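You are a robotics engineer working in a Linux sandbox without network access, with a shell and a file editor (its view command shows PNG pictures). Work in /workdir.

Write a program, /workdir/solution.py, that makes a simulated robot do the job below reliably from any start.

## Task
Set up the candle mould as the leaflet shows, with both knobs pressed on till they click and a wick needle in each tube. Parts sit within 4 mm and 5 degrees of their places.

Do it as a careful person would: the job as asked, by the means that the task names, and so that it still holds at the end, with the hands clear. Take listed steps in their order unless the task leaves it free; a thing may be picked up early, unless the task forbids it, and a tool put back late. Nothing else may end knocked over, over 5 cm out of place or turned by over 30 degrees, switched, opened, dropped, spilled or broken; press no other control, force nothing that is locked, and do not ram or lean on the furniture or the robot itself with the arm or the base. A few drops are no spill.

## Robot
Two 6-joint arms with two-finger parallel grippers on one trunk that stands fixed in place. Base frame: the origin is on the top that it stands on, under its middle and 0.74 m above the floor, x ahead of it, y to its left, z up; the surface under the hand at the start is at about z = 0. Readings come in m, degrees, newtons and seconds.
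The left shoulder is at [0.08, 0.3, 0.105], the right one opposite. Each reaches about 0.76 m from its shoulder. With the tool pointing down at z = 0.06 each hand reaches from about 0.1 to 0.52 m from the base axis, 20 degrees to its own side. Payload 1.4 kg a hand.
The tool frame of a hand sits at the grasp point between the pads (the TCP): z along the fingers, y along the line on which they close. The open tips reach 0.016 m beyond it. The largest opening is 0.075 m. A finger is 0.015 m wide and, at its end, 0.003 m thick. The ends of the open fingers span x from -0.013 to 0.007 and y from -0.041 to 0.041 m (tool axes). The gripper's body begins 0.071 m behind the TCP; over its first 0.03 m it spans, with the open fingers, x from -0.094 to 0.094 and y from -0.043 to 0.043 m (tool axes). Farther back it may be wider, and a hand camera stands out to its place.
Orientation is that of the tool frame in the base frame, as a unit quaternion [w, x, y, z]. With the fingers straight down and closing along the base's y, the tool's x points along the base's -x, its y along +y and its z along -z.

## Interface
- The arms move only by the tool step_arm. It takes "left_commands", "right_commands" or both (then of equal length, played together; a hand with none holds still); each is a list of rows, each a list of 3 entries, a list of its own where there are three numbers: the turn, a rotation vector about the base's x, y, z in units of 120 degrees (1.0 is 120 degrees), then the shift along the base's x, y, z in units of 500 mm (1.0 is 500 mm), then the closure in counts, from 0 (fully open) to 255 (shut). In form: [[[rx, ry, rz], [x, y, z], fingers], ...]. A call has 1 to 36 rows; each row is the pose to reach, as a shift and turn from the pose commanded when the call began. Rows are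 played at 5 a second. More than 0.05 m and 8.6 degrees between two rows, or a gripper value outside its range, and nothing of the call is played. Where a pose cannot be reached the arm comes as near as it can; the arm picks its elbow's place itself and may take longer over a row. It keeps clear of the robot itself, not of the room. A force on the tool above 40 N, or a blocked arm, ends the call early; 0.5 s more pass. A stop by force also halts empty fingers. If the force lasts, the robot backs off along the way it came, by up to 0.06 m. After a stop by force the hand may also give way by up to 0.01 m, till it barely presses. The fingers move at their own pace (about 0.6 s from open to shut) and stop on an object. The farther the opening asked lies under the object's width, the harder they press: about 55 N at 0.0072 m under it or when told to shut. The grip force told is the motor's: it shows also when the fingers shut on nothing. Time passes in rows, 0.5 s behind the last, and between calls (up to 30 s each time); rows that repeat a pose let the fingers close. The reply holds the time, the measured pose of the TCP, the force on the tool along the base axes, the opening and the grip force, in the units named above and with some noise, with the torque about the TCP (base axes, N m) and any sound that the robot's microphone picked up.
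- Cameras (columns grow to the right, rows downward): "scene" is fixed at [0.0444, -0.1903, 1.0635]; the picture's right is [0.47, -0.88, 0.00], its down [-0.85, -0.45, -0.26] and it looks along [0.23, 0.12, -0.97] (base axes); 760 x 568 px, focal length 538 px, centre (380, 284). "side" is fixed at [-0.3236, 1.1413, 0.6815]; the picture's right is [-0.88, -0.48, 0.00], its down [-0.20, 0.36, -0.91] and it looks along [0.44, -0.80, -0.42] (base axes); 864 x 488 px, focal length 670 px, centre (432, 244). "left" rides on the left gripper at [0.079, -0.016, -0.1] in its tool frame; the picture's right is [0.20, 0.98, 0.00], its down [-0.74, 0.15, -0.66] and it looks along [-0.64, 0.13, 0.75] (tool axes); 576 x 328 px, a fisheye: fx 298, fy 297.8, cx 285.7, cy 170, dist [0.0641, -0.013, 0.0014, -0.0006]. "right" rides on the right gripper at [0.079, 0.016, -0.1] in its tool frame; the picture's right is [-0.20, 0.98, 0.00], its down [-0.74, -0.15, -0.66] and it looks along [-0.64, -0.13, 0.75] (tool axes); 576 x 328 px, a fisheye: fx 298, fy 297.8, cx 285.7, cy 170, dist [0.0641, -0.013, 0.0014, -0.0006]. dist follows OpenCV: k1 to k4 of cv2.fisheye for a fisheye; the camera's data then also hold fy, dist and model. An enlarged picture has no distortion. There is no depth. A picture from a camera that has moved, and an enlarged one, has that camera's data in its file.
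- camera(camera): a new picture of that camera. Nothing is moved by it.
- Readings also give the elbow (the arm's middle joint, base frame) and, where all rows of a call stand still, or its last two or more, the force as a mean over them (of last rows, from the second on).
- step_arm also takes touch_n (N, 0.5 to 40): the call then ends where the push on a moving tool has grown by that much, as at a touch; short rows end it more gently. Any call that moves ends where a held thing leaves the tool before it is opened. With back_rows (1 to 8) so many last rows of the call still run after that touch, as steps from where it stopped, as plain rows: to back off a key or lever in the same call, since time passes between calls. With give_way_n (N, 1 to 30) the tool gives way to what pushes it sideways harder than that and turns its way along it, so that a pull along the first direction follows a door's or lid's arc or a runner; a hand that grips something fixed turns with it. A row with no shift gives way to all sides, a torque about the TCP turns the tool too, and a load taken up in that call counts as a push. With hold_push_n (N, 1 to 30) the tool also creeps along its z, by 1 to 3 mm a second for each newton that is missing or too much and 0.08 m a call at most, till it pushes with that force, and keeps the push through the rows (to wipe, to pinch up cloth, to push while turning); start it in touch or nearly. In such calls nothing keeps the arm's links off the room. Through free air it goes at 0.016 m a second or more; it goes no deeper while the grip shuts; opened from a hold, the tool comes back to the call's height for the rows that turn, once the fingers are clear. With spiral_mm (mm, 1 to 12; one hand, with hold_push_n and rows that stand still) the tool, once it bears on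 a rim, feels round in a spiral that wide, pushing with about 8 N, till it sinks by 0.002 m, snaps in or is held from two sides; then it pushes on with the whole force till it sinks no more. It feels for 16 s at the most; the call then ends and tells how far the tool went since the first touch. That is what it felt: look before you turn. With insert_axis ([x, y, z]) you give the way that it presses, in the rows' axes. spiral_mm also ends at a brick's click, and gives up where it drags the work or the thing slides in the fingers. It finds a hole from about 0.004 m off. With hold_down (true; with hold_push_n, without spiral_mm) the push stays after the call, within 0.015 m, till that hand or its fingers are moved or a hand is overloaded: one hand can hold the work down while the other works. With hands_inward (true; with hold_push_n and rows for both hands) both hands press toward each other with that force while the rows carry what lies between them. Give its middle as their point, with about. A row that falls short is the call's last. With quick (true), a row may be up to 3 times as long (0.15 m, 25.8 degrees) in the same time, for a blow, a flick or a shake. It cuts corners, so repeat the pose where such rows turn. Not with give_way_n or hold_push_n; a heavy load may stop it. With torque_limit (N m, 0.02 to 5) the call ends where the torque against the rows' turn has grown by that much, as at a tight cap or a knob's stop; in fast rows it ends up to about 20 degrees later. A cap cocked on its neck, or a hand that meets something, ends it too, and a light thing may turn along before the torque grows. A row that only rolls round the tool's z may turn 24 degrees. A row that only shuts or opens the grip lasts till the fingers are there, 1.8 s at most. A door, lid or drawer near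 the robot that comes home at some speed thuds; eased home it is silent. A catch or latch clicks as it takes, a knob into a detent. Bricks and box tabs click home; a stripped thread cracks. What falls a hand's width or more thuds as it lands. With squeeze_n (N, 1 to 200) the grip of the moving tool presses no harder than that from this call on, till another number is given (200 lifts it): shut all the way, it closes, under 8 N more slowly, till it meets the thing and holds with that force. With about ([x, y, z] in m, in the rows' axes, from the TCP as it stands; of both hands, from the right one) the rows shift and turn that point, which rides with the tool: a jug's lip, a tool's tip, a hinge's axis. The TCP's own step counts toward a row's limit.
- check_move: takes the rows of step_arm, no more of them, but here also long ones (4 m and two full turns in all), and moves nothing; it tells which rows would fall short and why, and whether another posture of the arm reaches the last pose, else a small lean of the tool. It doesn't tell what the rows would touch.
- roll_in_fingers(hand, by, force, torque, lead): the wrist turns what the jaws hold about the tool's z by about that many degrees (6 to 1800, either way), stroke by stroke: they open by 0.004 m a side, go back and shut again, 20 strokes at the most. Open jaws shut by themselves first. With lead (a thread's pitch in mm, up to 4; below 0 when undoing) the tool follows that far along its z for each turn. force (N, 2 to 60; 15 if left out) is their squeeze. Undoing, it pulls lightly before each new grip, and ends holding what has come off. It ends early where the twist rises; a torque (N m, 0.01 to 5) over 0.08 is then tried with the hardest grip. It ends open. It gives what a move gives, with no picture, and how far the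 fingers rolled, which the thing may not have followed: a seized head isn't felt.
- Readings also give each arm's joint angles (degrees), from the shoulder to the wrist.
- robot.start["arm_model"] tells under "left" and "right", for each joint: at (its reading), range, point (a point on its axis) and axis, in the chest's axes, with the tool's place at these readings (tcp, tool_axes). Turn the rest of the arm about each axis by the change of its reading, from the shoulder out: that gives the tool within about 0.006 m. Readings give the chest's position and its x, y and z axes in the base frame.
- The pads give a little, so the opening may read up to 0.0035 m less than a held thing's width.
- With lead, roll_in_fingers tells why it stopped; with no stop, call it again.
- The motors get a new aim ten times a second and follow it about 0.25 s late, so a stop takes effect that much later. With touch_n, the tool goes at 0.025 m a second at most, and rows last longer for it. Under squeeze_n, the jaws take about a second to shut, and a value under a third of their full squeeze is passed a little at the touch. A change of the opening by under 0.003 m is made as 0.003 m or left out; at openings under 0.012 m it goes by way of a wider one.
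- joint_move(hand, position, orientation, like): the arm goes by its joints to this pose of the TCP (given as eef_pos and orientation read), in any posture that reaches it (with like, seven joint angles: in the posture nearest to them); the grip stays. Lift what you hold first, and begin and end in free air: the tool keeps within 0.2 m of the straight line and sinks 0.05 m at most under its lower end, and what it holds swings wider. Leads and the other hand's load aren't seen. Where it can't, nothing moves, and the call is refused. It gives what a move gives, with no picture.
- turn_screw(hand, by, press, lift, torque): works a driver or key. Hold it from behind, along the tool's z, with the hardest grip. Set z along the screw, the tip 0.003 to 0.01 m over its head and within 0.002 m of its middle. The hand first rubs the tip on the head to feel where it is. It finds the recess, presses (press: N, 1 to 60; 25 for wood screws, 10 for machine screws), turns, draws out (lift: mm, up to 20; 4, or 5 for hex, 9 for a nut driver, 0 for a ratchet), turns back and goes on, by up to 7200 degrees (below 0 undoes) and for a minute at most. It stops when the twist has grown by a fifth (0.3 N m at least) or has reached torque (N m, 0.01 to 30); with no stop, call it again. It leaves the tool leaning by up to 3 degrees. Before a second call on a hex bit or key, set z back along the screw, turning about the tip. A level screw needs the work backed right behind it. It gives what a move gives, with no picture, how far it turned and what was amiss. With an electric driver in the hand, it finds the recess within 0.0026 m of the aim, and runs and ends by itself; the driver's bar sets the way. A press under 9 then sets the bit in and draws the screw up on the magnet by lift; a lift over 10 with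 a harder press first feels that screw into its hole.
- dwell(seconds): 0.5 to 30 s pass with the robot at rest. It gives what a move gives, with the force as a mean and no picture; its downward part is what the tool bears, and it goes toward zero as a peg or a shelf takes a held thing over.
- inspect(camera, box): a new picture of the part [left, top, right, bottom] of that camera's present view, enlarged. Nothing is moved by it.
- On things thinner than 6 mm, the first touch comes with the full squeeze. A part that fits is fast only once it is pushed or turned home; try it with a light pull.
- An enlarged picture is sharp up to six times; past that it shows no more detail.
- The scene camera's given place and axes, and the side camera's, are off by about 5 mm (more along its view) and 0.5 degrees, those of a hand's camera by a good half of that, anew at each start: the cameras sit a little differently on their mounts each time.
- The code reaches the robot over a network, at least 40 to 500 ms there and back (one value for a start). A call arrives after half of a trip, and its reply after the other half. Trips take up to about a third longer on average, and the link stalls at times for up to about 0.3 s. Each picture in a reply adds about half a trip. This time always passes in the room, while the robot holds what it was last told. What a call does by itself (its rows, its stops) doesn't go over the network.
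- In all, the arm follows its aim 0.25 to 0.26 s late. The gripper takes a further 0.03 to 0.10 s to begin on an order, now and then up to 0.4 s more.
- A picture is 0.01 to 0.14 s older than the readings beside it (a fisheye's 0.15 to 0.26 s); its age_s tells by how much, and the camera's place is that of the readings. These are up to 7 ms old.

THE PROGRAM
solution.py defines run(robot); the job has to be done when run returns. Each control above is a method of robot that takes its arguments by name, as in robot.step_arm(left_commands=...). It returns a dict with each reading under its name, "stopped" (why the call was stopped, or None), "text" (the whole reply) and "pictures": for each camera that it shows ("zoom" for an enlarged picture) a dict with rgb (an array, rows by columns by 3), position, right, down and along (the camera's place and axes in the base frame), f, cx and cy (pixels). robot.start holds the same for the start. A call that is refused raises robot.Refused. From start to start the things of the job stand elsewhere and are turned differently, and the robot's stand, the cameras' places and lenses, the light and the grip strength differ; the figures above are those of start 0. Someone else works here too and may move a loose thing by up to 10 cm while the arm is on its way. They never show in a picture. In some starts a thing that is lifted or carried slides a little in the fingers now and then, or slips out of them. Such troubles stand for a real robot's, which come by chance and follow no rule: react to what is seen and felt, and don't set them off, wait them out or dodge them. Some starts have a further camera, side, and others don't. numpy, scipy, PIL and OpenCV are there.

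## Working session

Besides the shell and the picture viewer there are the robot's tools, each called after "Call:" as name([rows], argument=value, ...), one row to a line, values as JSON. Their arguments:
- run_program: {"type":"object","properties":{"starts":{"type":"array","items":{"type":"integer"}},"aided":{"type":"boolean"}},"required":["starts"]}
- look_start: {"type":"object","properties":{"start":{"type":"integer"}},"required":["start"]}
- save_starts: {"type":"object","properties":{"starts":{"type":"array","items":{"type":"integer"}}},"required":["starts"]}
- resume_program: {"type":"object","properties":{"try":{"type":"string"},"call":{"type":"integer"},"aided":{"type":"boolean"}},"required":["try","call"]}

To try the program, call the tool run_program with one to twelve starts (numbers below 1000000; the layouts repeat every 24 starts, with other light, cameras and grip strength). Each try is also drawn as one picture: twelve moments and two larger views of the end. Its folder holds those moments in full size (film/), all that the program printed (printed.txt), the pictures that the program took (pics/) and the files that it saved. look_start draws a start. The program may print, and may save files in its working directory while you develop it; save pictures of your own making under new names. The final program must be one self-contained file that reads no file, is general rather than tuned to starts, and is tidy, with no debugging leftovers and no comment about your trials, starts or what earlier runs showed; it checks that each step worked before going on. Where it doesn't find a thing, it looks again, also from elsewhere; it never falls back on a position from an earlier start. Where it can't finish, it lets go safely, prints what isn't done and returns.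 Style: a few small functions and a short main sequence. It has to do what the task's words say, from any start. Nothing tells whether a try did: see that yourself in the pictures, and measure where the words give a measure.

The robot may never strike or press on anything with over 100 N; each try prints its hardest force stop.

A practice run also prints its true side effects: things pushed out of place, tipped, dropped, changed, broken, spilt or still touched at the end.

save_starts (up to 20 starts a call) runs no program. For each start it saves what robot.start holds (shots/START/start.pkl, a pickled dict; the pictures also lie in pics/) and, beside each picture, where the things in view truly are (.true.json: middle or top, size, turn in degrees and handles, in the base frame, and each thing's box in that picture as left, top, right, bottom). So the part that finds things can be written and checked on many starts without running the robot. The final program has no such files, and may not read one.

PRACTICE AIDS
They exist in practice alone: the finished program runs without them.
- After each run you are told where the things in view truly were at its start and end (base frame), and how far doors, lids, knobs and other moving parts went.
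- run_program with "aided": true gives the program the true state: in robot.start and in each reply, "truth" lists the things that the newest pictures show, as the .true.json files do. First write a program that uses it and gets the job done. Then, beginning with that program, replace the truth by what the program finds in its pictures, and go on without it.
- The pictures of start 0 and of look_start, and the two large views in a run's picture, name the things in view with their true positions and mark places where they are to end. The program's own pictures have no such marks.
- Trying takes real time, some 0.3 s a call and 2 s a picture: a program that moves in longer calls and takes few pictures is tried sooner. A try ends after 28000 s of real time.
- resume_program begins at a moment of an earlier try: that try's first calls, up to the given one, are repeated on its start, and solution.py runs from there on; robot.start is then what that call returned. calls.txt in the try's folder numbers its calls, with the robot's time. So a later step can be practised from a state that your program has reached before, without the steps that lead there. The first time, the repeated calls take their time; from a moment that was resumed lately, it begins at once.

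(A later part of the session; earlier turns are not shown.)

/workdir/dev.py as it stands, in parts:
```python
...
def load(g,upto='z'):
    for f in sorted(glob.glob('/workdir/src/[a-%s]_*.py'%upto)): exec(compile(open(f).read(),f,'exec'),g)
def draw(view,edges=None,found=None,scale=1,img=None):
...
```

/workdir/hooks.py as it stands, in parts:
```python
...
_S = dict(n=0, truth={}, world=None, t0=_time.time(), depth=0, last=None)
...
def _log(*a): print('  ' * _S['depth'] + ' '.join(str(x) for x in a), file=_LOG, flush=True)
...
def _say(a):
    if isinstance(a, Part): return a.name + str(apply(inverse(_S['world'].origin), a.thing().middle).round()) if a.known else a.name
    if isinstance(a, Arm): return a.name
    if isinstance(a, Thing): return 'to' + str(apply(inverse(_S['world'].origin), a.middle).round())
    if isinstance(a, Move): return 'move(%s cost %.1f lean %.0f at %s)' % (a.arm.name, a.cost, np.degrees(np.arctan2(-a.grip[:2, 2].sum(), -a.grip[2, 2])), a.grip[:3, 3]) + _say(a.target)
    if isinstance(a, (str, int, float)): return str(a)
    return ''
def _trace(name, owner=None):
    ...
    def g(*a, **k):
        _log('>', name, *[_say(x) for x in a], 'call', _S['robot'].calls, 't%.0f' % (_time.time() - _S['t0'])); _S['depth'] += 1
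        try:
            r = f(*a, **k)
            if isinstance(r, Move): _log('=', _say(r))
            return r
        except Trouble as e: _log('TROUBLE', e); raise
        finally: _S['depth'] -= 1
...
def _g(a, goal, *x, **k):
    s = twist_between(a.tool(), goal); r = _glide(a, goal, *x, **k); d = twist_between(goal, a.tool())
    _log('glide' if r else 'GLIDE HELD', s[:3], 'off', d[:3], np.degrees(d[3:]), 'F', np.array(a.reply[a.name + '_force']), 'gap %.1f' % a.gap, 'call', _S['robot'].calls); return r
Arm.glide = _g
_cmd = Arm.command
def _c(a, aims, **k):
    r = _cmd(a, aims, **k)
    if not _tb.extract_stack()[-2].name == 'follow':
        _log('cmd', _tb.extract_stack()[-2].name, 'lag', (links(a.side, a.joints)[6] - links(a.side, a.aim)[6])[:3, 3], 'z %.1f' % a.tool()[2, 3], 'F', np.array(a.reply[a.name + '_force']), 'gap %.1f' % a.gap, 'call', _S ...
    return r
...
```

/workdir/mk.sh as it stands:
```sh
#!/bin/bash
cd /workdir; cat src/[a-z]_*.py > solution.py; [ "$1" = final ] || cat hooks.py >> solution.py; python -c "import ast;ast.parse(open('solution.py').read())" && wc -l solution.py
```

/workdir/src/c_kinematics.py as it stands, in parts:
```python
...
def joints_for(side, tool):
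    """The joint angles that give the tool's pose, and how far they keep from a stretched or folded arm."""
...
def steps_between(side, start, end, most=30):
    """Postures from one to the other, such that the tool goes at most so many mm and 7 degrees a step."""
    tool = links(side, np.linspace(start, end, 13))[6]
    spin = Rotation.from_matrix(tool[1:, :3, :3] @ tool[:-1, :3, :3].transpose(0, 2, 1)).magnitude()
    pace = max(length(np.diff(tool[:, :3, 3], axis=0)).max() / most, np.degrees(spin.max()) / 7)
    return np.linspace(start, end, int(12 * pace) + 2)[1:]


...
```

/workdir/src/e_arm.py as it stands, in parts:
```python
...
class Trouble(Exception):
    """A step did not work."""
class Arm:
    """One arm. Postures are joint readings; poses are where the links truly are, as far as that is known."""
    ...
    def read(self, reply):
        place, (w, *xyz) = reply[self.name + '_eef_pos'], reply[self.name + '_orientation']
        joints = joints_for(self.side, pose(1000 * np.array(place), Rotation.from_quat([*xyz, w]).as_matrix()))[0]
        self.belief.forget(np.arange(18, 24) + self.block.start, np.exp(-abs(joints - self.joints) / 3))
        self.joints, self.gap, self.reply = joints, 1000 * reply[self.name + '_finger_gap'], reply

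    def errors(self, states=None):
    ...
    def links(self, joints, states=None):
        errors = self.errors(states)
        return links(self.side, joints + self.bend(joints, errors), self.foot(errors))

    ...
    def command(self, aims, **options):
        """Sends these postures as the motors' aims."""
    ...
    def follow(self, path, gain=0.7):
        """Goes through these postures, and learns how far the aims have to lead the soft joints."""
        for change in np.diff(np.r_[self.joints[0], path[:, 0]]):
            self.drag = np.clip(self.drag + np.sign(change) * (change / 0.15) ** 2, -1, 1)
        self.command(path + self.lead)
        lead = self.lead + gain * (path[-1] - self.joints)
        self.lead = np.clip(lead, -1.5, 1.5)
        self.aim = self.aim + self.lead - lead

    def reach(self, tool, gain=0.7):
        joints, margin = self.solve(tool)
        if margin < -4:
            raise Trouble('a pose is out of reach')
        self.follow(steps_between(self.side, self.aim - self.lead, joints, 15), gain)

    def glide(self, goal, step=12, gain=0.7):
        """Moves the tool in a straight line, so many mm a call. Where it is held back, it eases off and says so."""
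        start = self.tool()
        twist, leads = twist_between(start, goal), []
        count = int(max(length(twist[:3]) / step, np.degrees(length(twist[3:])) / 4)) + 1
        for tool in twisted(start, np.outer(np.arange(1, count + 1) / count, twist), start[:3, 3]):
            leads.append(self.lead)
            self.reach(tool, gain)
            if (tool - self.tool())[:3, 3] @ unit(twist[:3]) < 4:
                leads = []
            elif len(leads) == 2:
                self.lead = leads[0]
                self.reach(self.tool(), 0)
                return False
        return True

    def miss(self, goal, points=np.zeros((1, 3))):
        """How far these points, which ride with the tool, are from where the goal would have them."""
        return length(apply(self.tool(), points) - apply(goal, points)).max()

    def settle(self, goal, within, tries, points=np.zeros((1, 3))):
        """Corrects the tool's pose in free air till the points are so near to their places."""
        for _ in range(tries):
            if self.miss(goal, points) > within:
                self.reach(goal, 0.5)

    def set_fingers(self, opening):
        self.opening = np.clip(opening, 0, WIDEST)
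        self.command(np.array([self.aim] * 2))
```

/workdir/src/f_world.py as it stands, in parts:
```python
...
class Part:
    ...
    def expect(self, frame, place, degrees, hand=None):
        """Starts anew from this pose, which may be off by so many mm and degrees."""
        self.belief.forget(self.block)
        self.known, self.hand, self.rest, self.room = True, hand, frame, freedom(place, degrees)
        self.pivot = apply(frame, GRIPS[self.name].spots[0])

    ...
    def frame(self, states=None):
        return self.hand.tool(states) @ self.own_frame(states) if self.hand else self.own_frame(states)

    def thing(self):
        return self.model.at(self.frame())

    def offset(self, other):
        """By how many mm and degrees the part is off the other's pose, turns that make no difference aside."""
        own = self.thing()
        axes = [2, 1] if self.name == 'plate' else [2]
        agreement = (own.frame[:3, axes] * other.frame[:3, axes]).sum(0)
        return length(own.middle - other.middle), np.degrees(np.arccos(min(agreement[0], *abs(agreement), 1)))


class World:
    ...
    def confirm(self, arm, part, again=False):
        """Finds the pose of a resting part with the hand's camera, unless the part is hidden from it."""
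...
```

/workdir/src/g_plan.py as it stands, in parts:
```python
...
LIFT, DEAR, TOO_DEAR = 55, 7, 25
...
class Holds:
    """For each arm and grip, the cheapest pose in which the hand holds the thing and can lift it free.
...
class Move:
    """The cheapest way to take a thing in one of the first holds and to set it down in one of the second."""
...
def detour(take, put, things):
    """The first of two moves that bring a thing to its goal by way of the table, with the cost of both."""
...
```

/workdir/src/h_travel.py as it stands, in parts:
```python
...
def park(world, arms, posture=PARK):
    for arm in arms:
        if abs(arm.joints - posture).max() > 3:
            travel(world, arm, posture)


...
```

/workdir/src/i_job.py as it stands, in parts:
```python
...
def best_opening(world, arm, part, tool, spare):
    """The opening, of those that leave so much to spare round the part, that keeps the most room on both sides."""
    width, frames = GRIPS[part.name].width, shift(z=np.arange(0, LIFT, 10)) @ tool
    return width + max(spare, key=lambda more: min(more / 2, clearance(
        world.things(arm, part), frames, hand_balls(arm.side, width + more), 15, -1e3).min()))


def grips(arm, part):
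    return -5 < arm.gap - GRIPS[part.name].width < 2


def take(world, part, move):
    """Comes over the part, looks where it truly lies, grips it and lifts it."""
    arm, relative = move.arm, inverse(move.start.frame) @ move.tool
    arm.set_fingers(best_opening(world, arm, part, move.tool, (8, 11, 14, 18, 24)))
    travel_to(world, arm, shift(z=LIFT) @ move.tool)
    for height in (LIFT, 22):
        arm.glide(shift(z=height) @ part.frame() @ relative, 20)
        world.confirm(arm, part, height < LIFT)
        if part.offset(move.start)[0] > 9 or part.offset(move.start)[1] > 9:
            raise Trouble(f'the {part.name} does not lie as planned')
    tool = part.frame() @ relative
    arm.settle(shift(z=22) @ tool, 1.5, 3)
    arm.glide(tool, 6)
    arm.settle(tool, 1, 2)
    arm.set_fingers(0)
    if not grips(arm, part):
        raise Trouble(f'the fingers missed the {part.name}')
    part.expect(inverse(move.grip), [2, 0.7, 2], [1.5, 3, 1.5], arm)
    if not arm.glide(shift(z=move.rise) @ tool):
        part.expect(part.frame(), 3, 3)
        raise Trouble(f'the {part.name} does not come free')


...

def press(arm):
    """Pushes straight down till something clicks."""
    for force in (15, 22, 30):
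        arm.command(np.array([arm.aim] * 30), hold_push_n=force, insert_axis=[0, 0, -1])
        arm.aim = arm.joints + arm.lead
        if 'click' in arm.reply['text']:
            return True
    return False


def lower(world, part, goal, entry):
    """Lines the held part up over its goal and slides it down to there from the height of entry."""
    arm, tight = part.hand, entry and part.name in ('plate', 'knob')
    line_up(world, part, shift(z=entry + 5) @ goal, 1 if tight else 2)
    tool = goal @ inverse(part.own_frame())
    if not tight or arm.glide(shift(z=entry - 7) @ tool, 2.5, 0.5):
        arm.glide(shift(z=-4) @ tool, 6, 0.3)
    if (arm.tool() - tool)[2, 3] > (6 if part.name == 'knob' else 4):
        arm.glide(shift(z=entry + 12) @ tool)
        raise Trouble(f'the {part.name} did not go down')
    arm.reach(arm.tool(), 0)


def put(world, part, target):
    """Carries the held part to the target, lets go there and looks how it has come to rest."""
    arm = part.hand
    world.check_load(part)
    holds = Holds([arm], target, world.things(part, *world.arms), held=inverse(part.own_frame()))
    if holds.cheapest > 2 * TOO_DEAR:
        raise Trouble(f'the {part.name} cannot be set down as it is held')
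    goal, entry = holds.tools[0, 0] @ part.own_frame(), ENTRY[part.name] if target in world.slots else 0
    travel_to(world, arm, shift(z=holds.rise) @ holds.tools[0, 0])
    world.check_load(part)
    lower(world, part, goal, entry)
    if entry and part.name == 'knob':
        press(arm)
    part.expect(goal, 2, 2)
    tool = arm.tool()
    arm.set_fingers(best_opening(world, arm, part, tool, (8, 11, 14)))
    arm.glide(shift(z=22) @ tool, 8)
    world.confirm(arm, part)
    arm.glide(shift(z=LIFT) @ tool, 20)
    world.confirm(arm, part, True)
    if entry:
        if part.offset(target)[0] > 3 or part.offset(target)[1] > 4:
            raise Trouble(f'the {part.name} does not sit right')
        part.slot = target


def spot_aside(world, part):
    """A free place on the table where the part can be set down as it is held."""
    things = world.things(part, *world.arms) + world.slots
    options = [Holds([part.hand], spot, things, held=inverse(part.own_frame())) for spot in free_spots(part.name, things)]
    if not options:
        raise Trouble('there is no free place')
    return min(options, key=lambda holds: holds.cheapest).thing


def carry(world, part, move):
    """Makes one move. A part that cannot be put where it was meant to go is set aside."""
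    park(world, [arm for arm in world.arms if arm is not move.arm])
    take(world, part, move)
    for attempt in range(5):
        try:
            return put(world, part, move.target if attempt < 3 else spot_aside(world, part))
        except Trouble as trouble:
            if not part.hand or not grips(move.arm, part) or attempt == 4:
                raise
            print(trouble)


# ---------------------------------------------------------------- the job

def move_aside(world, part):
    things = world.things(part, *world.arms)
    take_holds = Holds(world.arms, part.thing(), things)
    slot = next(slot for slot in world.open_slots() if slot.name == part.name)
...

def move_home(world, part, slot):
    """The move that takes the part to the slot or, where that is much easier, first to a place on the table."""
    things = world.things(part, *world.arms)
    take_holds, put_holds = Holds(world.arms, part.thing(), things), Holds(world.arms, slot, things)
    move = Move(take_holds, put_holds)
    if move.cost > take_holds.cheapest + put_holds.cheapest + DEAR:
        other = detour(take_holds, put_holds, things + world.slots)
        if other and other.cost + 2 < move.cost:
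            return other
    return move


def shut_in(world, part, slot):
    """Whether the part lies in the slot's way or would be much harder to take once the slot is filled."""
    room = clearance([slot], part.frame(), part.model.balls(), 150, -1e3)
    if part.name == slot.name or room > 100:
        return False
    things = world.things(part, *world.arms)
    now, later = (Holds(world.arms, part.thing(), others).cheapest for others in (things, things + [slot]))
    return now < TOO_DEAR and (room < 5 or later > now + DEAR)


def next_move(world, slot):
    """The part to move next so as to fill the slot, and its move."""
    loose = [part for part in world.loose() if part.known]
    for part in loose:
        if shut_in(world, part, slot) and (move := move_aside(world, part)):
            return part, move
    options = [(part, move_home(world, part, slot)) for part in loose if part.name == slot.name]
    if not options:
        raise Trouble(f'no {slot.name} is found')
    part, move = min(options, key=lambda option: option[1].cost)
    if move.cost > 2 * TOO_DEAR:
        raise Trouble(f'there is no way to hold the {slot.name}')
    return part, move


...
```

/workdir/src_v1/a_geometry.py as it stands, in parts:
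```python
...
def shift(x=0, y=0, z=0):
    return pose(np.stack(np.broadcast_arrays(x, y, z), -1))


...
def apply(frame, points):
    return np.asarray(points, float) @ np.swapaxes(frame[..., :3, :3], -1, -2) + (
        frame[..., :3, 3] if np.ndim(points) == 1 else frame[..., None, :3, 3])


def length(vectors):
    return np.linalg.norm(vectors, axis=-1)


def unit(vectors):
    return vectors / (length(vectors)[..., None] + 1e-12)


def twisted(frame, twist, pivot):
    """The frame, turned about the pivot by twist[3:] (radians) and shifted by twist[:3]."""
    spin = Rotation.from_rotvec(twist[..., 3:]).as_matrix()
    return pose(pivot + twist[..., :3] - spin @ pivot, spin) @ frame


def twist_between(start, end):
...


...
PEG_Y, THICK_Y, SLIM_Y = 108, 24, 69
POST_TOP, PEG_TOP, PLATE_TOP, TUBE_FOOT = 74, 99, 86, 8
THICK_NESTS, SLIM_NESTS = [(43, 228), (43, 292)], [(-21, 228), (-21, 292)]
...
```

```bash
cd /workdir && python - <<'EOF'
def sub(p,a,b):
    s=open(p).read();assert a in s,(p,a);open(p,'w').write(s.replace(a,b))
def cut(p,a,b,new):
    s=open(p).read();i=s.index(a);j=s.index(b,i) if b else len(s);open(p,'w').write(s[:i]+new+s[j:])
J='src/i_job.py'
cut(J,"def press(arm)","def lower(",'''def press(arm):
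    """Pushes straight down, harder and harder, till something clicks; then tells whether the held thing is fast."""
    rest, tool, clicked = arm.aim, arm.tool(), False
    for depth in range(5, 100, 5):
        arm.command(joints_for(arm.side, shift(z=-depth) @ links(arm.side, rest)[6])[0][None])
        clicked = any(sound in str(arm.reply.get('heard')) for sound in ('snap', 'click'))
        if clicked or length(arm.reply[arm.name + '_force']) > 34:
            break
    arm.command(steps_between(arm.side, arm.aim, rest, 15))
    return clicked or not arm.glide(shift(z=10) @ tool, 4)


''')
cut(J,"    if entry and part.name == 'knob':\n        press","def spot_aside",'''    fast = entry and part.name == 'knob'
    if fast and not press(arm):
        raise Trouble('the knob did not click')
    part.expect(goal, 2, 2)
    part.slot, tool = target if fast else None, arm.tool()
    arm.set_fingers(best_opening(world, arm, part, tool, (8, 11, 14)))
    arm.glide(shift(z=22) @ tool, 8)
    arm.glide(shift(z=LIFT) @ tool, 20)
    if not fast:
        world.confirm(arm, part)
        if entry and (part.offset(target)[0] > 3 or part.offset(target)[1] > 4):
            raise Trouble(f'the {part.name} does not sit right')
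        part.slot = target if entry else None


''')
cut(J,"def move_home","def shut_in",'''def move_home(world, parts, slot):
    """The part that is easiest to take to the slot, and the move that takes it there or first to a better place."""
    options = []
    for part in parts:
        things = world.things(part, *world.arms)
        options.append((Holds(world.arms, part.thing(), things), Holds(world.arms, slot, things), part))
    take_holds, put_holds, part = min(options, key=lambda pair: min(Move(*pair[:2]).cost, pair[0].cheapest + 2 * DEAR))
    move = Move(take_holds, put_holds)
    if move.cost > take_holds.cheapest + put_holds.cheapest + DEAR:
        other = detour(take_holds, put_holds, take_holds.things + world.slots)
        if other and other.cost + 2 < move.cost:
            return part, other
    return part, move


''')
cut(J,"    options = [(part, move_home(world, part, slot))","    if move.cost > 2 * TOO_DEAR",'''    parts = [part for part in loose if part.name == slot.name]
    if not parts:
        raise Trouble(f'no {slot.name} is found')
    part, move = move_home(world, parts, slot)
''')
sub('src/e_arm.py',"return length(apply(self.tool(), points) - apply(goal, points)).max()","return length((apply(self.tool(), points) - apply(goal, points)) * [1, 1, 0.4]).max()")
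sub('src/e_arm.py',"are from where the goal would have them.","are from their goal; height counts less.")
sub('src/a_geometry.py',"POST_TOP, PEG_TOP, PLATE_TOP, TUBE_FOOT = 74, 99, 86, 8","POST_TOP, PEG_TOP, PLATE_TOP, TUBE_FOOT = 75, 100, 87, 8")
sub('hooks.py',"            if isinstance(r, Move): _log('=', _say(r))","            if isinstance(r, Move): _log('=', _say(r))\n            elif r is not None and name == 'press': _log('=', r)")
sub('hooks.py',"_cmd = Arm.command","""_settle = Arm.settle
def _s(a, goal, within, tries, *x):
    c = _S['robot'].calls; m = a.miss(goal, *x); _settle(a, goal, within, tries, *x)
    _log('settle %.1f -> %.1f in %d' % (m, a.miss(goal, *x), _S['robot'].calls - c))
Arm.settle = _s
_cmd = Arm.command""")
EOF
cat > ed.py <<'EOF'
def sub(p,a,b):
    s=open(p).read();assert a in s,(p,a);open(p,'w').write(s.replace(a,b))
def cut(p,a,b,new):
    s=open(p).read();i=s.index(a);j=s.index(b,i) if b else len(s);open(p,'w').write(s[:i]+new+s[j:])
G,V,K,S,A,W,P,T,J=['/workdir/src/'+n+'.py' for n in 'a_geometry b_vision c_kinematics d_search e_arm f_world g_plan h_travel i_job'.split()]
H='/workdir/hooks.py'
EOF
./mk.sh
```

```text
1601 solution.py
```

Call:
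run_program(starts=[1], aided=true)

```text
start 1: the program ran to its end; ended at 514 s after 336 calls; force stops 1, the hardest at 40 N; side effects: none; picture: runs/016_start1/film.png
truly, at the start (base frame, m): rack plate middle [0.149, -0.117, 0.006], turned 120.0 degrees; slim mould tube middle [0.308, 0.192, 0.067], turned -90.0 degrees; blue wick needle middle [0.346, -0.33, 0.062], turned -90.0 degrees; slim mould tube middle [0.308, 0.128, 0.067], turned -90.0 degrees; blue wick needle middle [0.346, -0.394, 0.062], turned -90.0 degrees; thick mould tube middle [0.216, 0.194, 0.016], turned -18.0 degrees; red wick needle middle [0.183, -0.427, 0.011], turned -107.0 degrees; thick mould tube middle [0.279, 0.075, 0.015], turned -98.0 degrees; red wick needle middle [0.291, -0.531, 0.011], turned 80.0 degrees; black knob middle [0.42, -0.089, 0.015], turned -10.0 degrees; black knob middle [0.382, -0.24, 0.015], turned -151.0 degrees; candle mould leaflet middle [0.588, -0.234, 0.133], turned -80.0 degrees
truly, at the end (base frame, m): rack plate middle [0.33, -0.1, 0.081], turned 90.0 degrees; slim mould tube middle [0.308, 0.192, 0.067], turned -90.0 degrees; blue wick needle middle [0.346, -0.33, 0.062], turned -90.0 degrees; slim mould tube middle [0.308, 0.128, 0.067], turned -90.0 degrees; blue wick needle middle [0.346, -0.394, 0.062], turned -90.0 degrees; thick mould tube middle [0.216, 0.194, 0.016], turned -18.0 degrees; red wick needle middle [0.183, -0.427, 0.011], turned -107.0 degrees; thick mould tube middle [0.256, 0.078, 0.016], turned -98.0 degrees; red wick needle middle [0.291, -0.531, 0.011], turned 80.0 degrees; black knob middle [0.33, 0.008, 0.102], turned -56.0 degrees; black knob middle [0.33, -0.208, 0.102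], turned -76.0 degrees
the knob does not come free
the knob does not lie as planned
the thick tube does not come free
the thick tube does not come free
the thick tube does not come free
the left arm was stopped: stopped in row 1 (left hand): the force on the tool passed its limit at 40 N (the readings are from after the stop); the commanded pose is now the measured one
```

```bash
cd /workdir && awk '/> carry  knob/{f=1} f' runs/016_start1/log.txt | cut -c1-190 | grep -v "fixtures  ok\|cmd set_f" | sed -n '12,175p' | sed 's/^ *//' | cut -c1-165
```

```text
TROUBLE the knob does not come free
> let_go  call 106 t87
> look_round  call 107 t87
> survey    call 113 t91
> move_home   to[  0. 108. 102.] call 113 t97
> carry  knob[89. 10. 31.] move(right cost 0.8 lean 20 at [ 4.6  0.  27.8])to[  0. 108. 102.] call 113 t98
> take  knob[89. 10. 31.] move(right cost 0.8 lean 20 at [ 4.6  0.  27.8])to[  0. 108. 102.] call 113 t98
glide [-4.2  3.7 -3.3] off [ 1.4 -1.1  1. ] [ 0.1 -0.1 -0.3] F [-1.6 -1.2 -1. ] gap 49.6 call 117
v19 fixtures  FAIL q0.00 len0 moved [0. 0. 0.] [0. 0. 0.] 
v19 part knob ok q0.93 len191 moved [-3.2 -0.  -9.7] [ 0.1 -1.6  0. ] err [-2.9 -1.1  6.1] true [89. 11. 15.] yaw -10.0 tilt 0
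TROUBLE the knob does not lie as planned
TROUBLE the knob does not lie as planned
> let_go  call 119 t103
> look_round  call 119 t103
> survey    call 125 t106
> move_home   to[  0. 108. 102.] call 125 t112
> carry  knob[86. 10. 21.] move(right cost 0.8 lean 20 at [ 4.6  0.  27.8])to[  0. 108. 102.] call 125 t113
> take  knob[86. 10. 21.] move(right cost 0.8 lean 20 at [ 4.6  0.  27.8])to[  0. 108. 102.] call 125 t113
glide [-2.7  4.4 -8.1] off [ 0.7 -0.1  1.9] [ 0.3 -0.4 -0. ] F [0.7 1.  1.2] gap 43.5 call 129
v21 part knob ok q0.98 len202 moved [ 2.   0.1 -4.2] [ 0.2  0.8 -0. ] err [-1.  -1.1  1.8] true [89. 11. 15.] yaw -10.0 tilt 0
glide [  1.4   0.5 -38.8] off [-1.6  2.  -0.4] [-0.2  0.   0. ] F [1.2 0.7 0. ] gap 43.5 call 133
v22 part knob ok q0.98 len204 moved [ 0.   1.1 -1.1] [-0.2  0.1 -0. ] err [-0.9 -0.2  0.6] true [89. 11. 15.] yaw -10.0 tilt 0
settle 1.7 -> 0.9 in 2
glide [  0.5  -0.  -20.1] off [-0.9 -0.1 -0.1] [0.3 0.1 0.1] F [2.3 1.  0.3] gap 43.5 call 141
settle 0.9 -> 0.9 in 0
glide [ 1.1  0.8 56.3] off [ 1.3 -0.   4.8] [ 0.1 -0.2 -0.1] F [-1.3 -0.4 -0.7] gap 24.4 call 147
> put  knob[89. 11. 75.] to[  0. 108. 102.] call 147 t122
v23 part knob ok q0.91 len137 moved [-0.5  0.5  0.9] [ 0.4  1.1 -0. ] err [-0.8  0.5  0.2] true [89. 11. 76.] yaw -9.0 tilt 1
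v24 part knob ok q0.89 len137 moved [-0.   0.  -0.1] [ 0.1  0.2 -0. ] err [-0.1  0.7 -0.1] true [  1. 107. 154.] yaw -57.0 tilt 1
> lower  knob[  1. 108. 154.]  13 call 152 t126
> line_up  knob[  1. 108. 154.]  1 call 152 t126
glide [ -1.    0.3 -33.9] off [-0.1 -0.3 -0.7] [-0.3  0.1 -0.1] F [1.4 1.1 1.4] gap 24.4 call 155
v25 part knob ok q0.93 len137 moved [-0.1  0.1 -0. ] [ 0.2 -0.  -0. ] err [0.6 0.5 0.1] true [ -1. 107. 119.] yaw -57.0 tilt 0
glide [  0.3   0.4 -11.1] off [0.3 0.1 3.4] [ 0.1 -0.2 -0. ] F [0.  0.8 0.6] gap 24.4 call 162
glide [ -0.3  -0.1 -13.4] off [1.  0.3 5. ] [ 0.3 -0.5 -0. ] F [1.7 1.1 4.7] gap 24.4 call 165
> press right call 166 t131
cmd press lag [1.5 0.3 6.9] z 115.1 F [0.6 1.  4.4] gap 24.4 call 167
cmd press lag [ 1.3  0.5 11.6] z 115.3 F [0.7 0.2 6. ] gap 24.4 call 168
cmd press lag [ 1.6  0.5 15.9] z 114.6 F [ 0.2 -0.5  8.6] gap 24.4 call 169
cmd press lag [ 1.1  0.6 20.8] z 114.9 F [0.8 0.  8.4] gap 24.4 call 170
cmd press lag [ 1.   0.3 25.3] z 114.5 F [-0.2 -1.  12. ] gap 24.4 call 171
!! call 172 step_arm None ['heard: snap']
cmd press lag [ 1.1  0.2 29.5] z 113.9 F [-1.3 -2.2 13.4] gap 24.4 call 172
cmd press lag [2.  0.5 0.8] z 114.3 F [-1.6 -1.7 -2.8] gap 24.4 call 173
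= True
glide [-0.2  0.1 22.1] off [-0.8 -0.   1.9] [-0.  -0.   0.2] F [-1.6 -1.8 -1.9] gap 39.4 call 177
glide [ 0.8  0.  31.1] off [-1.  -0.3 -1.1] [-0.2  0.   0.1] F [-1.7 -1.6 -2.5] gap 39.4 call 179
> move_home   to[  -0. -108.  102.] call 179 t136
> carry  knob[  52. -140.   15.] move(right cost 3.6 lean 10 at [ 3.9  0.  31.5])to[  -0. -108.  102.] call 179 t136
> take  knob[  52. -140.   15.] move(right cost 3.6 lean 10 at [ 3.9  0.  31.5])to[  -0. -108.  102.] call 179 t136
glide [-2.  -2.8 -4.2] off [-0.8 -0.1 -2.1] [-0.1  0.3 -0. ] F [2.5 1.3 0.7] gap 49.6 call 182
v26 part knob ok q0.86 len171 moved [ 0.  -0.4  0.2] [0.  0.2 0. ] err [-0.7 -0.9  0.3] true [  53. -140.   15.] yaw -151.0 tilt 0
glide [  1.6  -2.1 -30.1] off [-0.9 -0.1  0.1] [-0.1  0.3 -0.1] F [0.4 1.  0.5] gap 49.6 call 186
v27 part knob ok q0.90 len214 moved [ 0.1 -0.1 -0.1] [ 0.1 -0.1  0. ] err [-0.7 -0.7  0.2] true [  53. -140.   15.] yaw -151.0 tilt 0
settle 0.4 -> 0.4 in 0
glide [  0.3  -0.2 -21.6] off [-0.5 -0.8  0.1] [-0.1 -0.2  0. ] F [-0.5  0.6  0.3] gap 49.6 call 192
settle 0.9 -> 0.9 in 0
glide [ 1.2  1.4 56.7] off [-2.  -0.4 -0.8] [ 0.1 -0.3  0.1] F [ 0.4 -0.4 -1.2] gap 24.4 call 198
> put  knob[  50. -141.   69.] to[  -0. -108.  102.] call 198 t144
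v28 part knob ok q0.98 len83 moved [ 0.6 -0.5  0.6] [ 0.4 -0.4 -0. ] err [-0.2 -1.5 -1.1] true [  51. -140.   71.] yaw -151.0 tilt 1
v29 part knob ok q0.98 len131 moved [-0.8 -0.2  0.7] [-0.  -0.1 -0. ] err [ 0.3 -0.1 -0.1] true [   1. -105.  161.] yaw -77.0 tilt 1
> lower  knob[   1. -105.  161.]  13 call 203 t148
> line_up  knob[   1. -105.  161.]  1 call 203 t148
glide [ -1.1  -2.8 -40.9] off [ 0.  -0.6 -0.3] [ 0.  -0.1  0.2] F [0.9 0.1 0.3] gap 24.4 call 207
v30 part knob ok q1.00 len132 moved [-0.2 -0.2  0. ] [ 0.1 -0.2  0. ] err [ 0.2  0.4 -0.3] true [   0. -109.  120.] yaw -76.0 tilt 0
glide [ -0.1   0.7 -11.7] off [0.5 0.4 1.7] [ 0.  -0.4 -0.2] F [ 0.8 -0.3  0.2] gap 24.4 call 214
glide [ -0.5  -0.4 -11.7] off [ 0.2 -0.2  5.2] [ 0.1 -0.4  0.2] F [1.3 1.  5.1] gap 24.4 call 216
> press right call 217 t153
cmd press lag [ 1.1 -0.1  7.8] z 118.2 F [-0.9 -0.7  7.7] gap 24.4 call 218
cmd press lag [ 1.   0.4 12.6] z 118.2 F [ 0.1 -0.2  8.3] gap 24.4 call 219
cmd press lag [ 1.2  0.  17.3] z 118.1 F [ 0.9  0.7 12.2] gap 24.4 call 220
!! call 221 step_arm None ['heard: snap']
cmd press lag [ 1.1 -0.9 21. ] z 117.1 F [-0.2 -0.2 14.3] gap 24.4 call 221
cmd press lag [ 1.6 -0.6  1.8] z 117.3 F [-1.6 -1.1 -0.8] gap 24.4 call 222
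= True
glide [ 0.1 -0.4 22. ] off [-0.1  0.2  1.2] [ 0.1 -0.1  0. ] F [-1.3 -0.5 -1.7] gap 39.4 call 226
glide [ 0.1 -0.2 31.8] off [0.6 0.3 0.7] [ 0.1 -0.3  0.2] F [-2.1 -0.1 -0.8] gap 39.4 call 228
> move_home   to[-0. 24. 67.] call 228 t157
> carry  thick tube[-51. 175.  16.] move(right cost 0.8 lean 50 at [  7.4   0.  105.6])to[-0. 24. 67.] call 228 t161
> take  thick tube[-51. 175.  16.] move(right cost 0.8 lean 50 at [  7.4   0.  105.6])to[-0. 24. 67.] call 228 t161
glide [-1.   0.6 -2.4] off [0.9 0.4 1. ] [ 0.1 -0.1 -0.4] F [-0.9  1.5  1. ] gap 49.6 call 232
v31 part thick tube ok q0.88 len397 moved [ 0.1 -0.1  0.7] [ 0.  -0.   1.2] err [-0.9  0.1  1.2] true [-50. 175.  15.] yaw -98.0 tilt 90
glide [ -1.   -1.2 -32.4] off [-0.2  0.8 -0.3] [ 0.1  0.  -0. ] F [-0.6  2.  -0.2] gap 49.6 call 236
v32 part thick tube ok q0.88 len396 moved [ 0.1  0.1 -0.1] [ 0.   0.1 -0. ] err [-0.8  0.2  1.1] true [-50. 175.  15.] yaw -98.0 tilt 90
settle 0.6 -> 0.6 in 0
glide [  0.3  -0.4 -21.4] off [-0.7  1.8  2.5] [ 0.3 -0.   0.4] F [0.3 1.4 1.1] gap 49.6 call 242
settle 2.2 -> 0.5 in 1
GLIDE HELD [ 0.5 -0.  56.1] off [ -4.3  -1.8 -48.3] [-1.   2.3 -0.2] F [-0.2 -1.  -2.3] gap 29.9 call 247
TROUBLE the thick tube does not come free
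TROUBLE the thick tube does not come free
> let_go  call 247 t169
> look_round  call 248 t170
> survey    call 255 t175
> move_home   to[-0. 24. 67.] call 255 t176
> carry  thick tube[-55. 173.  21.] move(right cost 0.6 lean 50 at [  4.3   0.  103. ])to[-0. 24. 67.] call 255 t180
> take  thick tube[-55. 173.  21.] move(right cost 0.6 lean 50 at [  4.3   0.  103. ])to[-0. 24. 67.] call 255 t180
glide [-3.4  4.5  1. ] off [-0.3 -1.4 -1.8] [-0.1  0.2 -0.1] F [-0.1 -1.9 -0.3] gap 54.8 call 259
v34 part thick tube ok q0.83 len394 moved [-2.6  0.4 -2.4] [ 0.   0.2 -0.1] err [-1.1  0.5  2.6] true [-57. 173.  16.] yaw -98.0 tilt 90
glide [ -2.7   2.2 -33.4] off [0.2 0.8 1.2] [-0.1 -0.1  0.2] F [-0.1  0.5  0.1] gap 54.8 call 263
v35 part thick tube ok q0.81 len397 moved [ 0.   0.1 -0.9] [-0.2 -0.9 -0.1] err [-1.   0.6  1.6] true [-57. 173.  16.] yaw -98.0 tilt 90
settle 1.2 -> 1.2 in 0
glide [ -0.4  -0.1 -24.7] off [ 0.1 -0.9  0.4] [-0.1  0.2 -0.1] F [-0.4 -1.1 -0.6] gap 54.8 call 270
settle 0.9 -> 0.9 in 0
GLIDE HELD [-0.2  0.4 54.6] off [ -2.9   1.3 -42.6] [0.2 1.3 0.1] F [-0.2  0.5 -1.5] gap 29.9 call 274
TROUBLE the thick tube does not come free
TROUBLE the thick tube does not come free
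> let_go  call 274 t189
> look_round  call 275 t190
> survey    call 282 t195
> move_home   to[-0. 24. 67.] call 282 t196
> carry  thick tube[-61. 175.  29.] move(right cost 0.5 lean 40 at [  4.1   0.  103.8])to[-0. 24. 67.] call 282 t200
> take  thick tube[-61. 175.  29.] move(right cost 0.5 lean 40 at [  4.1   0.  103.8])to[-0. 24. 67.] call 282 t200
glide [-1.4  0.2 -1.1] off [ 2.4 -0.1  0.2] [ 0.3  0.2 -0.4] F [-0.4  2.5 -0.3] gap 54.8 call 286
v37 part thick tube ok q0.76 len388 moved [-6.2  0.7 -5.8] [0.6 4.2 0.2] err [-2.2  0.7  7.3] true [-65. 175.  16.] yaw -98.0 tilt 90
glide [ -7.3   0.4 -34.7] off [ 0.  -0.8  0.9] [-0.2 -0.5  0.2] F [-0.7  0.9  0.7] gap 54.8 call 290
v38 part thick tube ok q0.62 len463 moved [-0.1  0.  -0.5] [-0.1  0.2 -0. ] err [-2.3  0.7  6.8] true [-65. 175.  16.] yaw -98.0 tilt 90
settle 0.5 -> 0.5 in 0
glide [ -0.4   0.2 -21.8] off [-1.1 -0.1 -0. ] [-0.4  0.2 -0.1] F [ 0.7 -2.1  0.1] gap 54.8 call 296
settle 1.1 -> 2.6 in 2
GLIDE HELD [ 2.5 -0.8 57. ] off [ -5.5   0.1 -45.4] [-0.4  2.  -0.1] F [-0.6 -0.3 -1. ] gap 29.6 call 302
TROUBLE the thick tube does not come free
TROUBLE the thick tube does not come free
> let_go  call 302 t209
> look_round  call 303 t209
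> survey    call 310 t213
> move_home   to[-0. 24. 67.] call 310 t214
> carry  thick tube[-73. 176.  31.] move(left cost 0.4 lean 30 at [  3.7   0.  104.5])to[-0. 24. 67.] call 310 t219
> take  thick tube[-73. 176.  31.] move(left cost 0.4 lean 30 at [  3.7   0.  104.5])to[-0. 24. 67.] call 310 t219
glide [-0.5 -0.1  1. ] off [-0.4 -0.1 -0.4] [-0.2  0.2 -0. ] F [-0.3  0.8  0.5] gap 55.1 call 315
v40 part thick tube ok q0.72 len507 moved [-3.4  1.5 -3.8] [-0.2 -0.4 -1.7] err [-3.6  2.2 11.2] true [-73. 175.  16.] yaw -98.0 tilt 90
glide [ -2.7   3.6 -36.6] off [-0.3  0.6  1.7] [ 0.2 -0.  -0. ] F [0.7 0.1 0.4] gap 55.1 call 319
v41 part thick tube ok q0.72 len489 moved [ 0.1 -0.1 -2. ] [-0.3 -0.8 -0.1] err [-3.4  2.1  9.2] true [-73. 175.  16.] yaw -98.0 tilt 90
settle 1.7 -> 1.0 in 1
glide [ -0.   -0.9 -21.4] off [-0.3 -1.7 10. ] [ 0.1 -1.8 -0.5] F [-4.3  7.9 16.6] gap 54.5 call 326
settle 4.3 -> 3.0 in 2
!! call 329 step_arm stopped in row 1 (left hand): the force on the tool passed its limit at 40 N (the readings are from after the stop); the commanded pose is now t
TROUBLE the left arm was stopped: stopped in row 1 (left hand): the force on the tool passed its limit at 40 N (the readings are from after the stop); the commanded 
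TROUBLE the left arm was stopped: stopped in row 1 (left hand): the force on the tool passed its limit at 40 N (the readings are from after the stop); the commanded 
> let_go  call 329 t227
> look_round  call 330 t227
> survey    call 336 t232
end t232
```

```bash
cd /workdir && python - <<'EOF'
from ed import *
cut(A,"    def glide(self","    def miss(",'''    def glide(self, goal, step=12, gain=0.7, strain=35):
        """Moves the tool in a straight line, so many mm a call, and tells whether it got there.

        It eases off where it is held back till its aim is strain mm ahead of it, or till it pushes hard.
        """
        start, lead, wound = self.tool(), self.lead, 0
        twist = twist_between(start, goal)
        count, way = int(max(length(twist[:3]) / step, np.degrees(length(twist[3:])) / 4)) + 1, unit(twist[:3])
        for share in np.arange(1, count + 12) / count:
            tool = twisted(start, min(share, 1) * twist, start[:3, 3])
            self.reach(tool, gain)
            behind = (tool - self.tool())[:3, 3] @ way
            if behind + wound > strain or (behind > 2 and -self.force @ way > 22):
                break
            if share >= 1 and behind < 3:
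                return True
            lead, wound = (self.lead, 0) if behind < 2 else (lead, wound + gain * behind)
        self.lead = lead
        self.reach(self.tool(), 0)
        return False

''')
sub(A,"        self.joints, self.gap, self.reply = joints, 1000 * reply[self.name + '_finger_gap'], reply\n","        self.joints, self.gap = joints, 1000 * reply[self.name + '_finger_gap']\n        self.force, self.reply = np.array(reply[self.name + '_force']), reply\n")
sub(A,"np.clip(lead, -1.5, 1.5)","np.clip(lead, -2.5, 2.5)")
sub(J,"length(arm.reply[arm.name + '_force'])","length(arm.force)")
sub(J,"not arm.glide(shift(z=10) @ tool, 4)","not arm.glide(shift(z=10) @ tool, 4, strain=16)")
sub(J,"    arm.glide(tool, 6)\n    arm.settle(tool, 1, 2)\n","""    if arm.glide(tool, 6, strain=12):
        arm.settle(tool, 1, 2)
    elif arm.miss(tool) > 3:
        raise Trouble(f'the fingers did not get round the {part.name}')
""")
sub(J,"""        part.expect(part.frame(), 3, 3)
        raise Trouble(f'the {part.name} does not come free')""","""        raise Trouble(f'the {part.name} does not come free')""")
sub(J,"arm.glide(shift(z=entry - 7) @ tool, 2.5, 0.5)","arm.glide(shift(z=entry - 7) @ tool, 2.5, 0.5, 12)")
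sub(J,"arm.glide(shift(z=-4) @ tool, 6, 0.3)","arm.glide(shift(z=-8) @ tool, 6, 0.4, 14)")
cut(J,"def carry(","# -----",'''def carry(world, part, move):
    """Makes one move. A part that cannot be put where it was meant to go is set aside."""
    park(world, [arm for arm in world.arms if arm is not move.arm])
    try:
        take(world, part, move)
    except Trouble:
        part.known = False
        raise
    for attempt in range(5):
        try:
            return put(world, part, move.target if attempt < 3 else spot_aside(world, part))
        except Trouble as trouble:
            if not part.hand or not grips(move.arm, part) or attempt == 4:
                raise
            print(trouble)


''')
sub(H,"_log('glide' if r else 'GLIDE HELD'","_log('glide' if r else 'glide held'")
sub(H,"if not _tb.extract_stack()[-2].name == 'follow':","if _tb.extract_stack()[-2].name not in ('follow', 'press'):")
EOF
cat > lg.sh <<'EOF'
#!/bin/bash
# lg.sh RUN from-pattern nlines : compact log view
awk "/$2/{f=1} f" /workdir/runs/$1*/log.txt | grep -v "fixtures  ok\|^ *settle" | sed 's/^ *//; s/  */ /g; s/ call [0-9]*$//; s/\[ /[/g' | cut -c1-${4:-150} | head -${3:-60}
EOF
chmod +x lg.sh; ./mk.sh
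```

```text
1612 solution.py
```

Call:
run_program(starts=[1], aided=true)

```text
start 1: the program ran to its end; ended at 750 s after 614 calls; force stops 0; side effects: none; picture: runs/017_start1/film.png
truly, at the start (base frame, m): rack plate middle [0.149, -0.117, 0.006], turned 120.0 degrees; slim mould tube middle [0.308, 0.192, 0.067], turned -90.0 degrees; blue wick needle middle [0.346, -0.33, 0.062], turned -90.0 degrees; slim mould tube middle [0.308, 0.128, 0.067], turned -90.0 degrees; blue wick needle middle [0.346, -0.394, 0.062], turned -90.0 degrees; thick mould tube middle [0.216, 0.194, 0.016], turned -18.0 degrees; red wick needle middle [0.183, -0.427, 0.011], turned -107.0 degrees; thick mould tube middle [0.279, 0.075, 0.015], turned -98.0 degrees; red wick needle middle [0.291, -0.531, 0.011], turned 80.0 degrees; black knob middle [0.42, -0.089, 0.015], turned -10.0 degrees; black knob middle [0.382, -0.24, 0.015], turned -151.0 degrees; candle mould leaflet middle [0.588, -0.234, 0.133], turned -80.0 degrees
truly, at the end (base frame, m): rack plate middle [0.33, -0.099, 0.081], turned 90.0 degrees; slim mould tube middle [0.33, -0.169, 0.069], turned -96.0 degrees; blue wick needle middle [0.346, -0.33, 0.062], turned -90.0 degrees; slim mould tube middle [0.33, -0.031, 0.069], turned -165.0 degrees; blue wick needle middle [0.346, -0.394, 0.062], turned -90.0 degrees; thick mould tube middle [0.33, -0.124, 0.069], turned 91.0 degrees; red wick needle middle [0.183, -0.427, 0.011], turned -107.0 degrees; thick mould tube middle [0.33, -0.076, 0.069], turned 177.0 degrees; red wick needle middle [0.291, -0.531, 0.011], turned 80.0 degrees; black knob middle [0.33, 0.008, 0.102], turned -45.0 degrees; black knob middle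 [0.33, -0.208, 0.102], turned -77.0 degrees
the thick tube is not where it was
the slim tube did not go down
the slim tube did not go down
the fingers did not get round the red needle
the fingers did not get round the red needle
the fingers did not get round the red needle
the fingers did not get round the red needle
^^^^^^^^^^^^^^^^^^^^^^^^^^^^^^^^^^^^^^^^^^^^^^^^^^^^^^^^^^^^^^^^^
  File "solution.py", line 1524, in f
    o = getattr(s.r, k)(**kw); s.calls += 1
           ~~~~~~~~~~~~^^
Refused: row 1 steps farther than a row can; nothing moved
```

```bash
cd /workdir && ./lg.sh 017 "> put  thick" 24; echo ...; ./lg.sh 017 "> put  slim" 26; echo ...; ./lg.sh 017 "> carry  red" 14; tail -22 runs/017_start1/log.txt | grep "File\|Refu" | cut -c1-100
```

```text
> put thick tube[-51. 175. 73.] to[0. 24. 67.] call 245 t160
v31 part thick tube ok q0.86 len238 moved [-0.4 0.1 0.4] [0. 0.2 0.3] err [-0.8 -0.1 0.8] true [-50. 174. 72.] yaw -97.0 tilt 90
v32 fixtures FAIL q0.00 len0 moved [0. 0. 0.] [0. 0. 0.] 
v32 part thick tube ok q0.95 len238 moved [-0.6 0. -1.7] [-0. -0.6 0. ] err [-0.5 0.2 0.3] true [0. 23. 160.] yaw 177.0 tilt 1
> lower thick tube[-0. 23. 160.] 79 call 251 t166
> line_up thick tube[-0. 23. 160.] 2 call 251 t166
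glide [1. 0.3 -9.1] off [-0.5 -1.9 -2.1] [-0.4 0.1 -0.3] F [-0.4 0. -1.2] gap 30.4
v33 fixtures FAIL q0.00 len0 moved [0. 0. 0.] [0. 0. 0.] 
v33 part thick tube ok q0.96 len236 moved [-0.2 -0.2 -0.1] [-0.1 -0.5 0. ] err [-0.7 0.6 -0.1] true [0. 21. 149.] yaw 177.0 tilt 1
v34 fixtures FAIL q0.00 len0 moved [0. 0. 0.] [0. 0. 0.] 
v34 part thick tube ok q0.93 len236 moved [-0. 0.4 -0.1] [0.1 -0.1 -0. ] err [-0.4 0.2 0.1] true [0. 23. 150.] yaw 177.0 tilt 2
glide held [0.4 0.7 -91. ] off [1.4 -1. 10.1] [0.8 -1.5 -0.8] F [-1.2 0. -1.1] gap 30.4
cmd set_fingers lag [-0.6 1.7 -3.6] z 116.6 F [0.4 0.2 -1.2] gap 45.5
glide [-1.4 -1.7 18.4] off [-0.3 -0.3 -0.1] [-0. 0. -0.1] F [0.1 -1.7 -0.9] gap 45.5
glide [0.3 0.3 33.1] off [1. 0.4 1.6] [0. -0. -0.2] F [0.4 0.3 0.2] gap 45.5
v35 fixtures FAIL q0.00 len0 moved [0. 0. 0.] [0. 0. 0.] 
v35 part thick tube ok q0.89 len180 moved [-0. -0. 2.4] [0.5 0. 0. ] err [-1. -0. 0.5] true [1. 24. 69.] yaw 177.0 tilt 0
> move_home to[0. -24. 67.] call 286 t178
> detour call 286 t180
= move(left cost 4.4 lean 130 at [4.8 0. 73.3])to[-117. -165. 16.]
> carry thick tube[-117. 248. 59.] move(left cost 4.4 lean 130 at [4.8 0. 73.3])to[-117. -165. 16.] call 286 t181
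> take thick tube[-117. 248. 59.] move(left cost 4.4 lean 130 at [4.8 0. 73.3])to[-117. -165. 16.] call 288 t183
cmd set_fingers lag [1.2 -1.1 1.6] z 265.1 F [-1. 0.8 0.6] gap 55.1
glide [-2.2 -1.5 -0.4] off [0.8 0.9 -0.1] [-0. -0.2 0.1] F [-1. -0.4 0.6] gap 55.1
...
> put slim tube[-21. 229. 124.] to[0. 69. 67.] call 380 t239
v46 part slim tube ok q0.84 len337 moved [-0.3 -0.7 0.2] [-0.6 1.9 0. ] err [-0.4 0.2 0.2] true [-21. 228. 124.] yaw -90.0 tilt 0
v47 part slim tube ok q0.90 len340 moved [0.9 -0.3 -0.3] [0.4 -0. -0. ] err [-0.7 0. -0.2] true [0. 70. 152.] yaw -165.0 tilt 1
> lower slim tube[-1. 70. 152.] 79 call 385 t243
> line_up slim tube[-1. 70. 152.] 2 call 385 t243
glide [0.5 -0.3 -0.7] off [-2.7 -1.2 0. ] [0.2 0.1 -0.4] F [1. -1.7 -0.4] gap 23.2
v48 part slim tube ok q0.89 len338 moved [0.4 -0.2 -0.2] [0. 0. -0.] err [-0.3 -1. -0.6] true [-2. 69. 151.] yaw -165.0 tilt 1
v49 part slim tube ok q0.89 len338 moved [-0.2 -0.2 -0. ] [0.1 0.1 0. ] err [-0.1 -0.3 -0.5] true [-1. 68. 153.] yaw -165.0 tilt 1
glide held [1. 1.5 -93.4] off [-0.1 0.5 9.5] [-0.8 -0.5 0.3] F [-0.7 0.3 -1.4] gap 23.2
cmd set_fingers lag [-2.6 2.6 -3.2] z 114.5 F [-1. -0.4 -0.9] gap 38.3
glide [-0.2 0.5 21.8] off [1.1 -0.7 -0.7] [-0.2 -0.1 -0.1] F [-0.3 -0.1 -0.7] gap 38.3
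glide [-1.1 0.7 33.7] off [-0.1 -0.3 4.5] [-0.2 -0.5 0.2] F [-2.3 1.2 -0.7] gap 38.3
v50 part slim tube ok q0.73 len229 moved [0.2 0. 1.9] [1. 0.8 0. ] err [-0.8 0. 0. ] true [1. 69. 69.] yaw -165.0 tilt 0
> move_home to[0. -69. 67.] call 418 t256
> carry slim tube[-21. 292. 67.] move(right cost 0.7 lean 50 at [4.3 0. 110. ])to[0. -69. 67.] call 418 t258
> take slim tube[-21. 292. 67.] move(right cost 0.7 lean 50 at [4.3 0. 110. ])to[0. -69. 67.] call 420 t260
cmd set_fingers lag [-0.8 2.4 -0.6] z 272.9 F [-0.4 0.6 -0.8] gap 48.4
glide [-1.6 -0.1 2.7] off [1.9 0.7 0.1] [0. 0.1 -0.2] F [0.2 1.4 -0.5] gap 48.4
v51 part slim tube ok q0.75 len304 moved [-0.1 0.3 -0.3] [-0.2 0.3 -0. ] err [0.1 -0.1 -0.2] true [-21. 292. 67.] yaw -90.0 tilt 0
glide [-2.3 0.3 -33.1] off [0.8 -0.5 -2.1] [-0.4 -0.1 0. ] F [1.1 1.1 1.7] gap 48.4
v52 part slim tube ok q0.84 len326 moved [-0.3 -0.2 0.3] [0.1 -0. -0. ] err [-0. -0.4 0.1] true [-21. 292. 67.] yaw -90.0 tilt 0
glide [-0.2 -0.3 -19.7] off [-1.2 0.8 1.8] [0.2 0.2 0.3] F [0.5 0.9 0.8] gap 48.4
cmd set_fingers lag [-0.6 -0.3 -3.8] z 115.9 F [0. -0.3 0.4] gap 23.2
glide [0.5 1.2 57.2] off [-1.1 -0.2 3.1] [0.3 -0.2 -0. ] F [-1.4 -1.6 -2.5] gap 22.9
> put slim tube[-22. 292. 125.] to[0. -69. 67.] call 443 t270
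v53 part slim tube ok q0.88 len297 moved [0.2 0.8 2.3] [0.3 -0.6 0. ] err [-0.2 -0.2 0.1] true [-21. 292. 127.] yaw -90.0 tilt 1
...
> carry red needle[-148. -327. 11.] move(right cost 3.6 lean -60 at [-10.7 0. 109.5])to[0. 24. 95.] call 522 t312
> take red needle[-148. -327. 11.] move(right cost 3.6 lean -60 at [-10.7 0. 109.5])to[0. 24. 95.] call 522 t312
cmd set_fingers lag [0.4 2.2 0.1] z 176.7 F [0.6 -0.3 -0.6] gap 38.0
glide [0.2 -0.6 -2.2] off [-0.3 0.3 -0.5] [0.4 0.1 -0.1] F [-0.5 -0.1 0.1] gap 38.0
v63 part red needle ok q0.89 len395 moved [1.5 -0.6 -0.5] [-0.2 -0.8 0. ] err [-0.4 -0.9 -0.9] true [-146. -327. 11.] yaw -107.0 tilt 80
!! call 529 step_arm None ["right hand out of reach, approached as far as the arm can: row 2 (row 2: the arm would meet the robot's body; short by 0.0
!! call 530 step_arm None ["right hand out of reach, approached as far as the arm can: row 1 (row 1: the arm would meet the robot's body; short by 0.0
glide [2. -1.6 -33.1] off [-1. -0.3 2.2] [0.1 0.2 0.2] F [0. 0.3 -0.5] gap 38.0
v64 part red needle ok q0.79 len372 moved [0.1 -0.1 -0.1] [-0. -0. -0.1] err [-0.3 -0.7 -1.2] true [-146. -327. 11.] yaw -107.0 tilt 80
!! call 535 step_arm None ["right hand out of reach, approached as far as the arm can: row 1 (row 1: the arm would meet the robot's body; short by 0.0
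!! call 536 step_arm None ["right hand out of reach, approached as far as the arm can: row 1 (row 1: the arm would meet the robot's body; short by 0.0
glide held [0.9 0.1 -23. ] off [-0.8 0.8 24.6] [-0.3 0.2 0.3] F [0.2 0.7 -0.3] gap 38.0
TROUBLE the fingers did not get round the red needle
TROUBLE the fingers did not get round the red needle
  File "solution.py", line 896, in follow
  File "solution.py", line 1602, in _c
  File "solution.py", line 886, in command
  File "solution.py", line 1524, in f
Refused: row 1 steps farther than a row can; nothing moved
```

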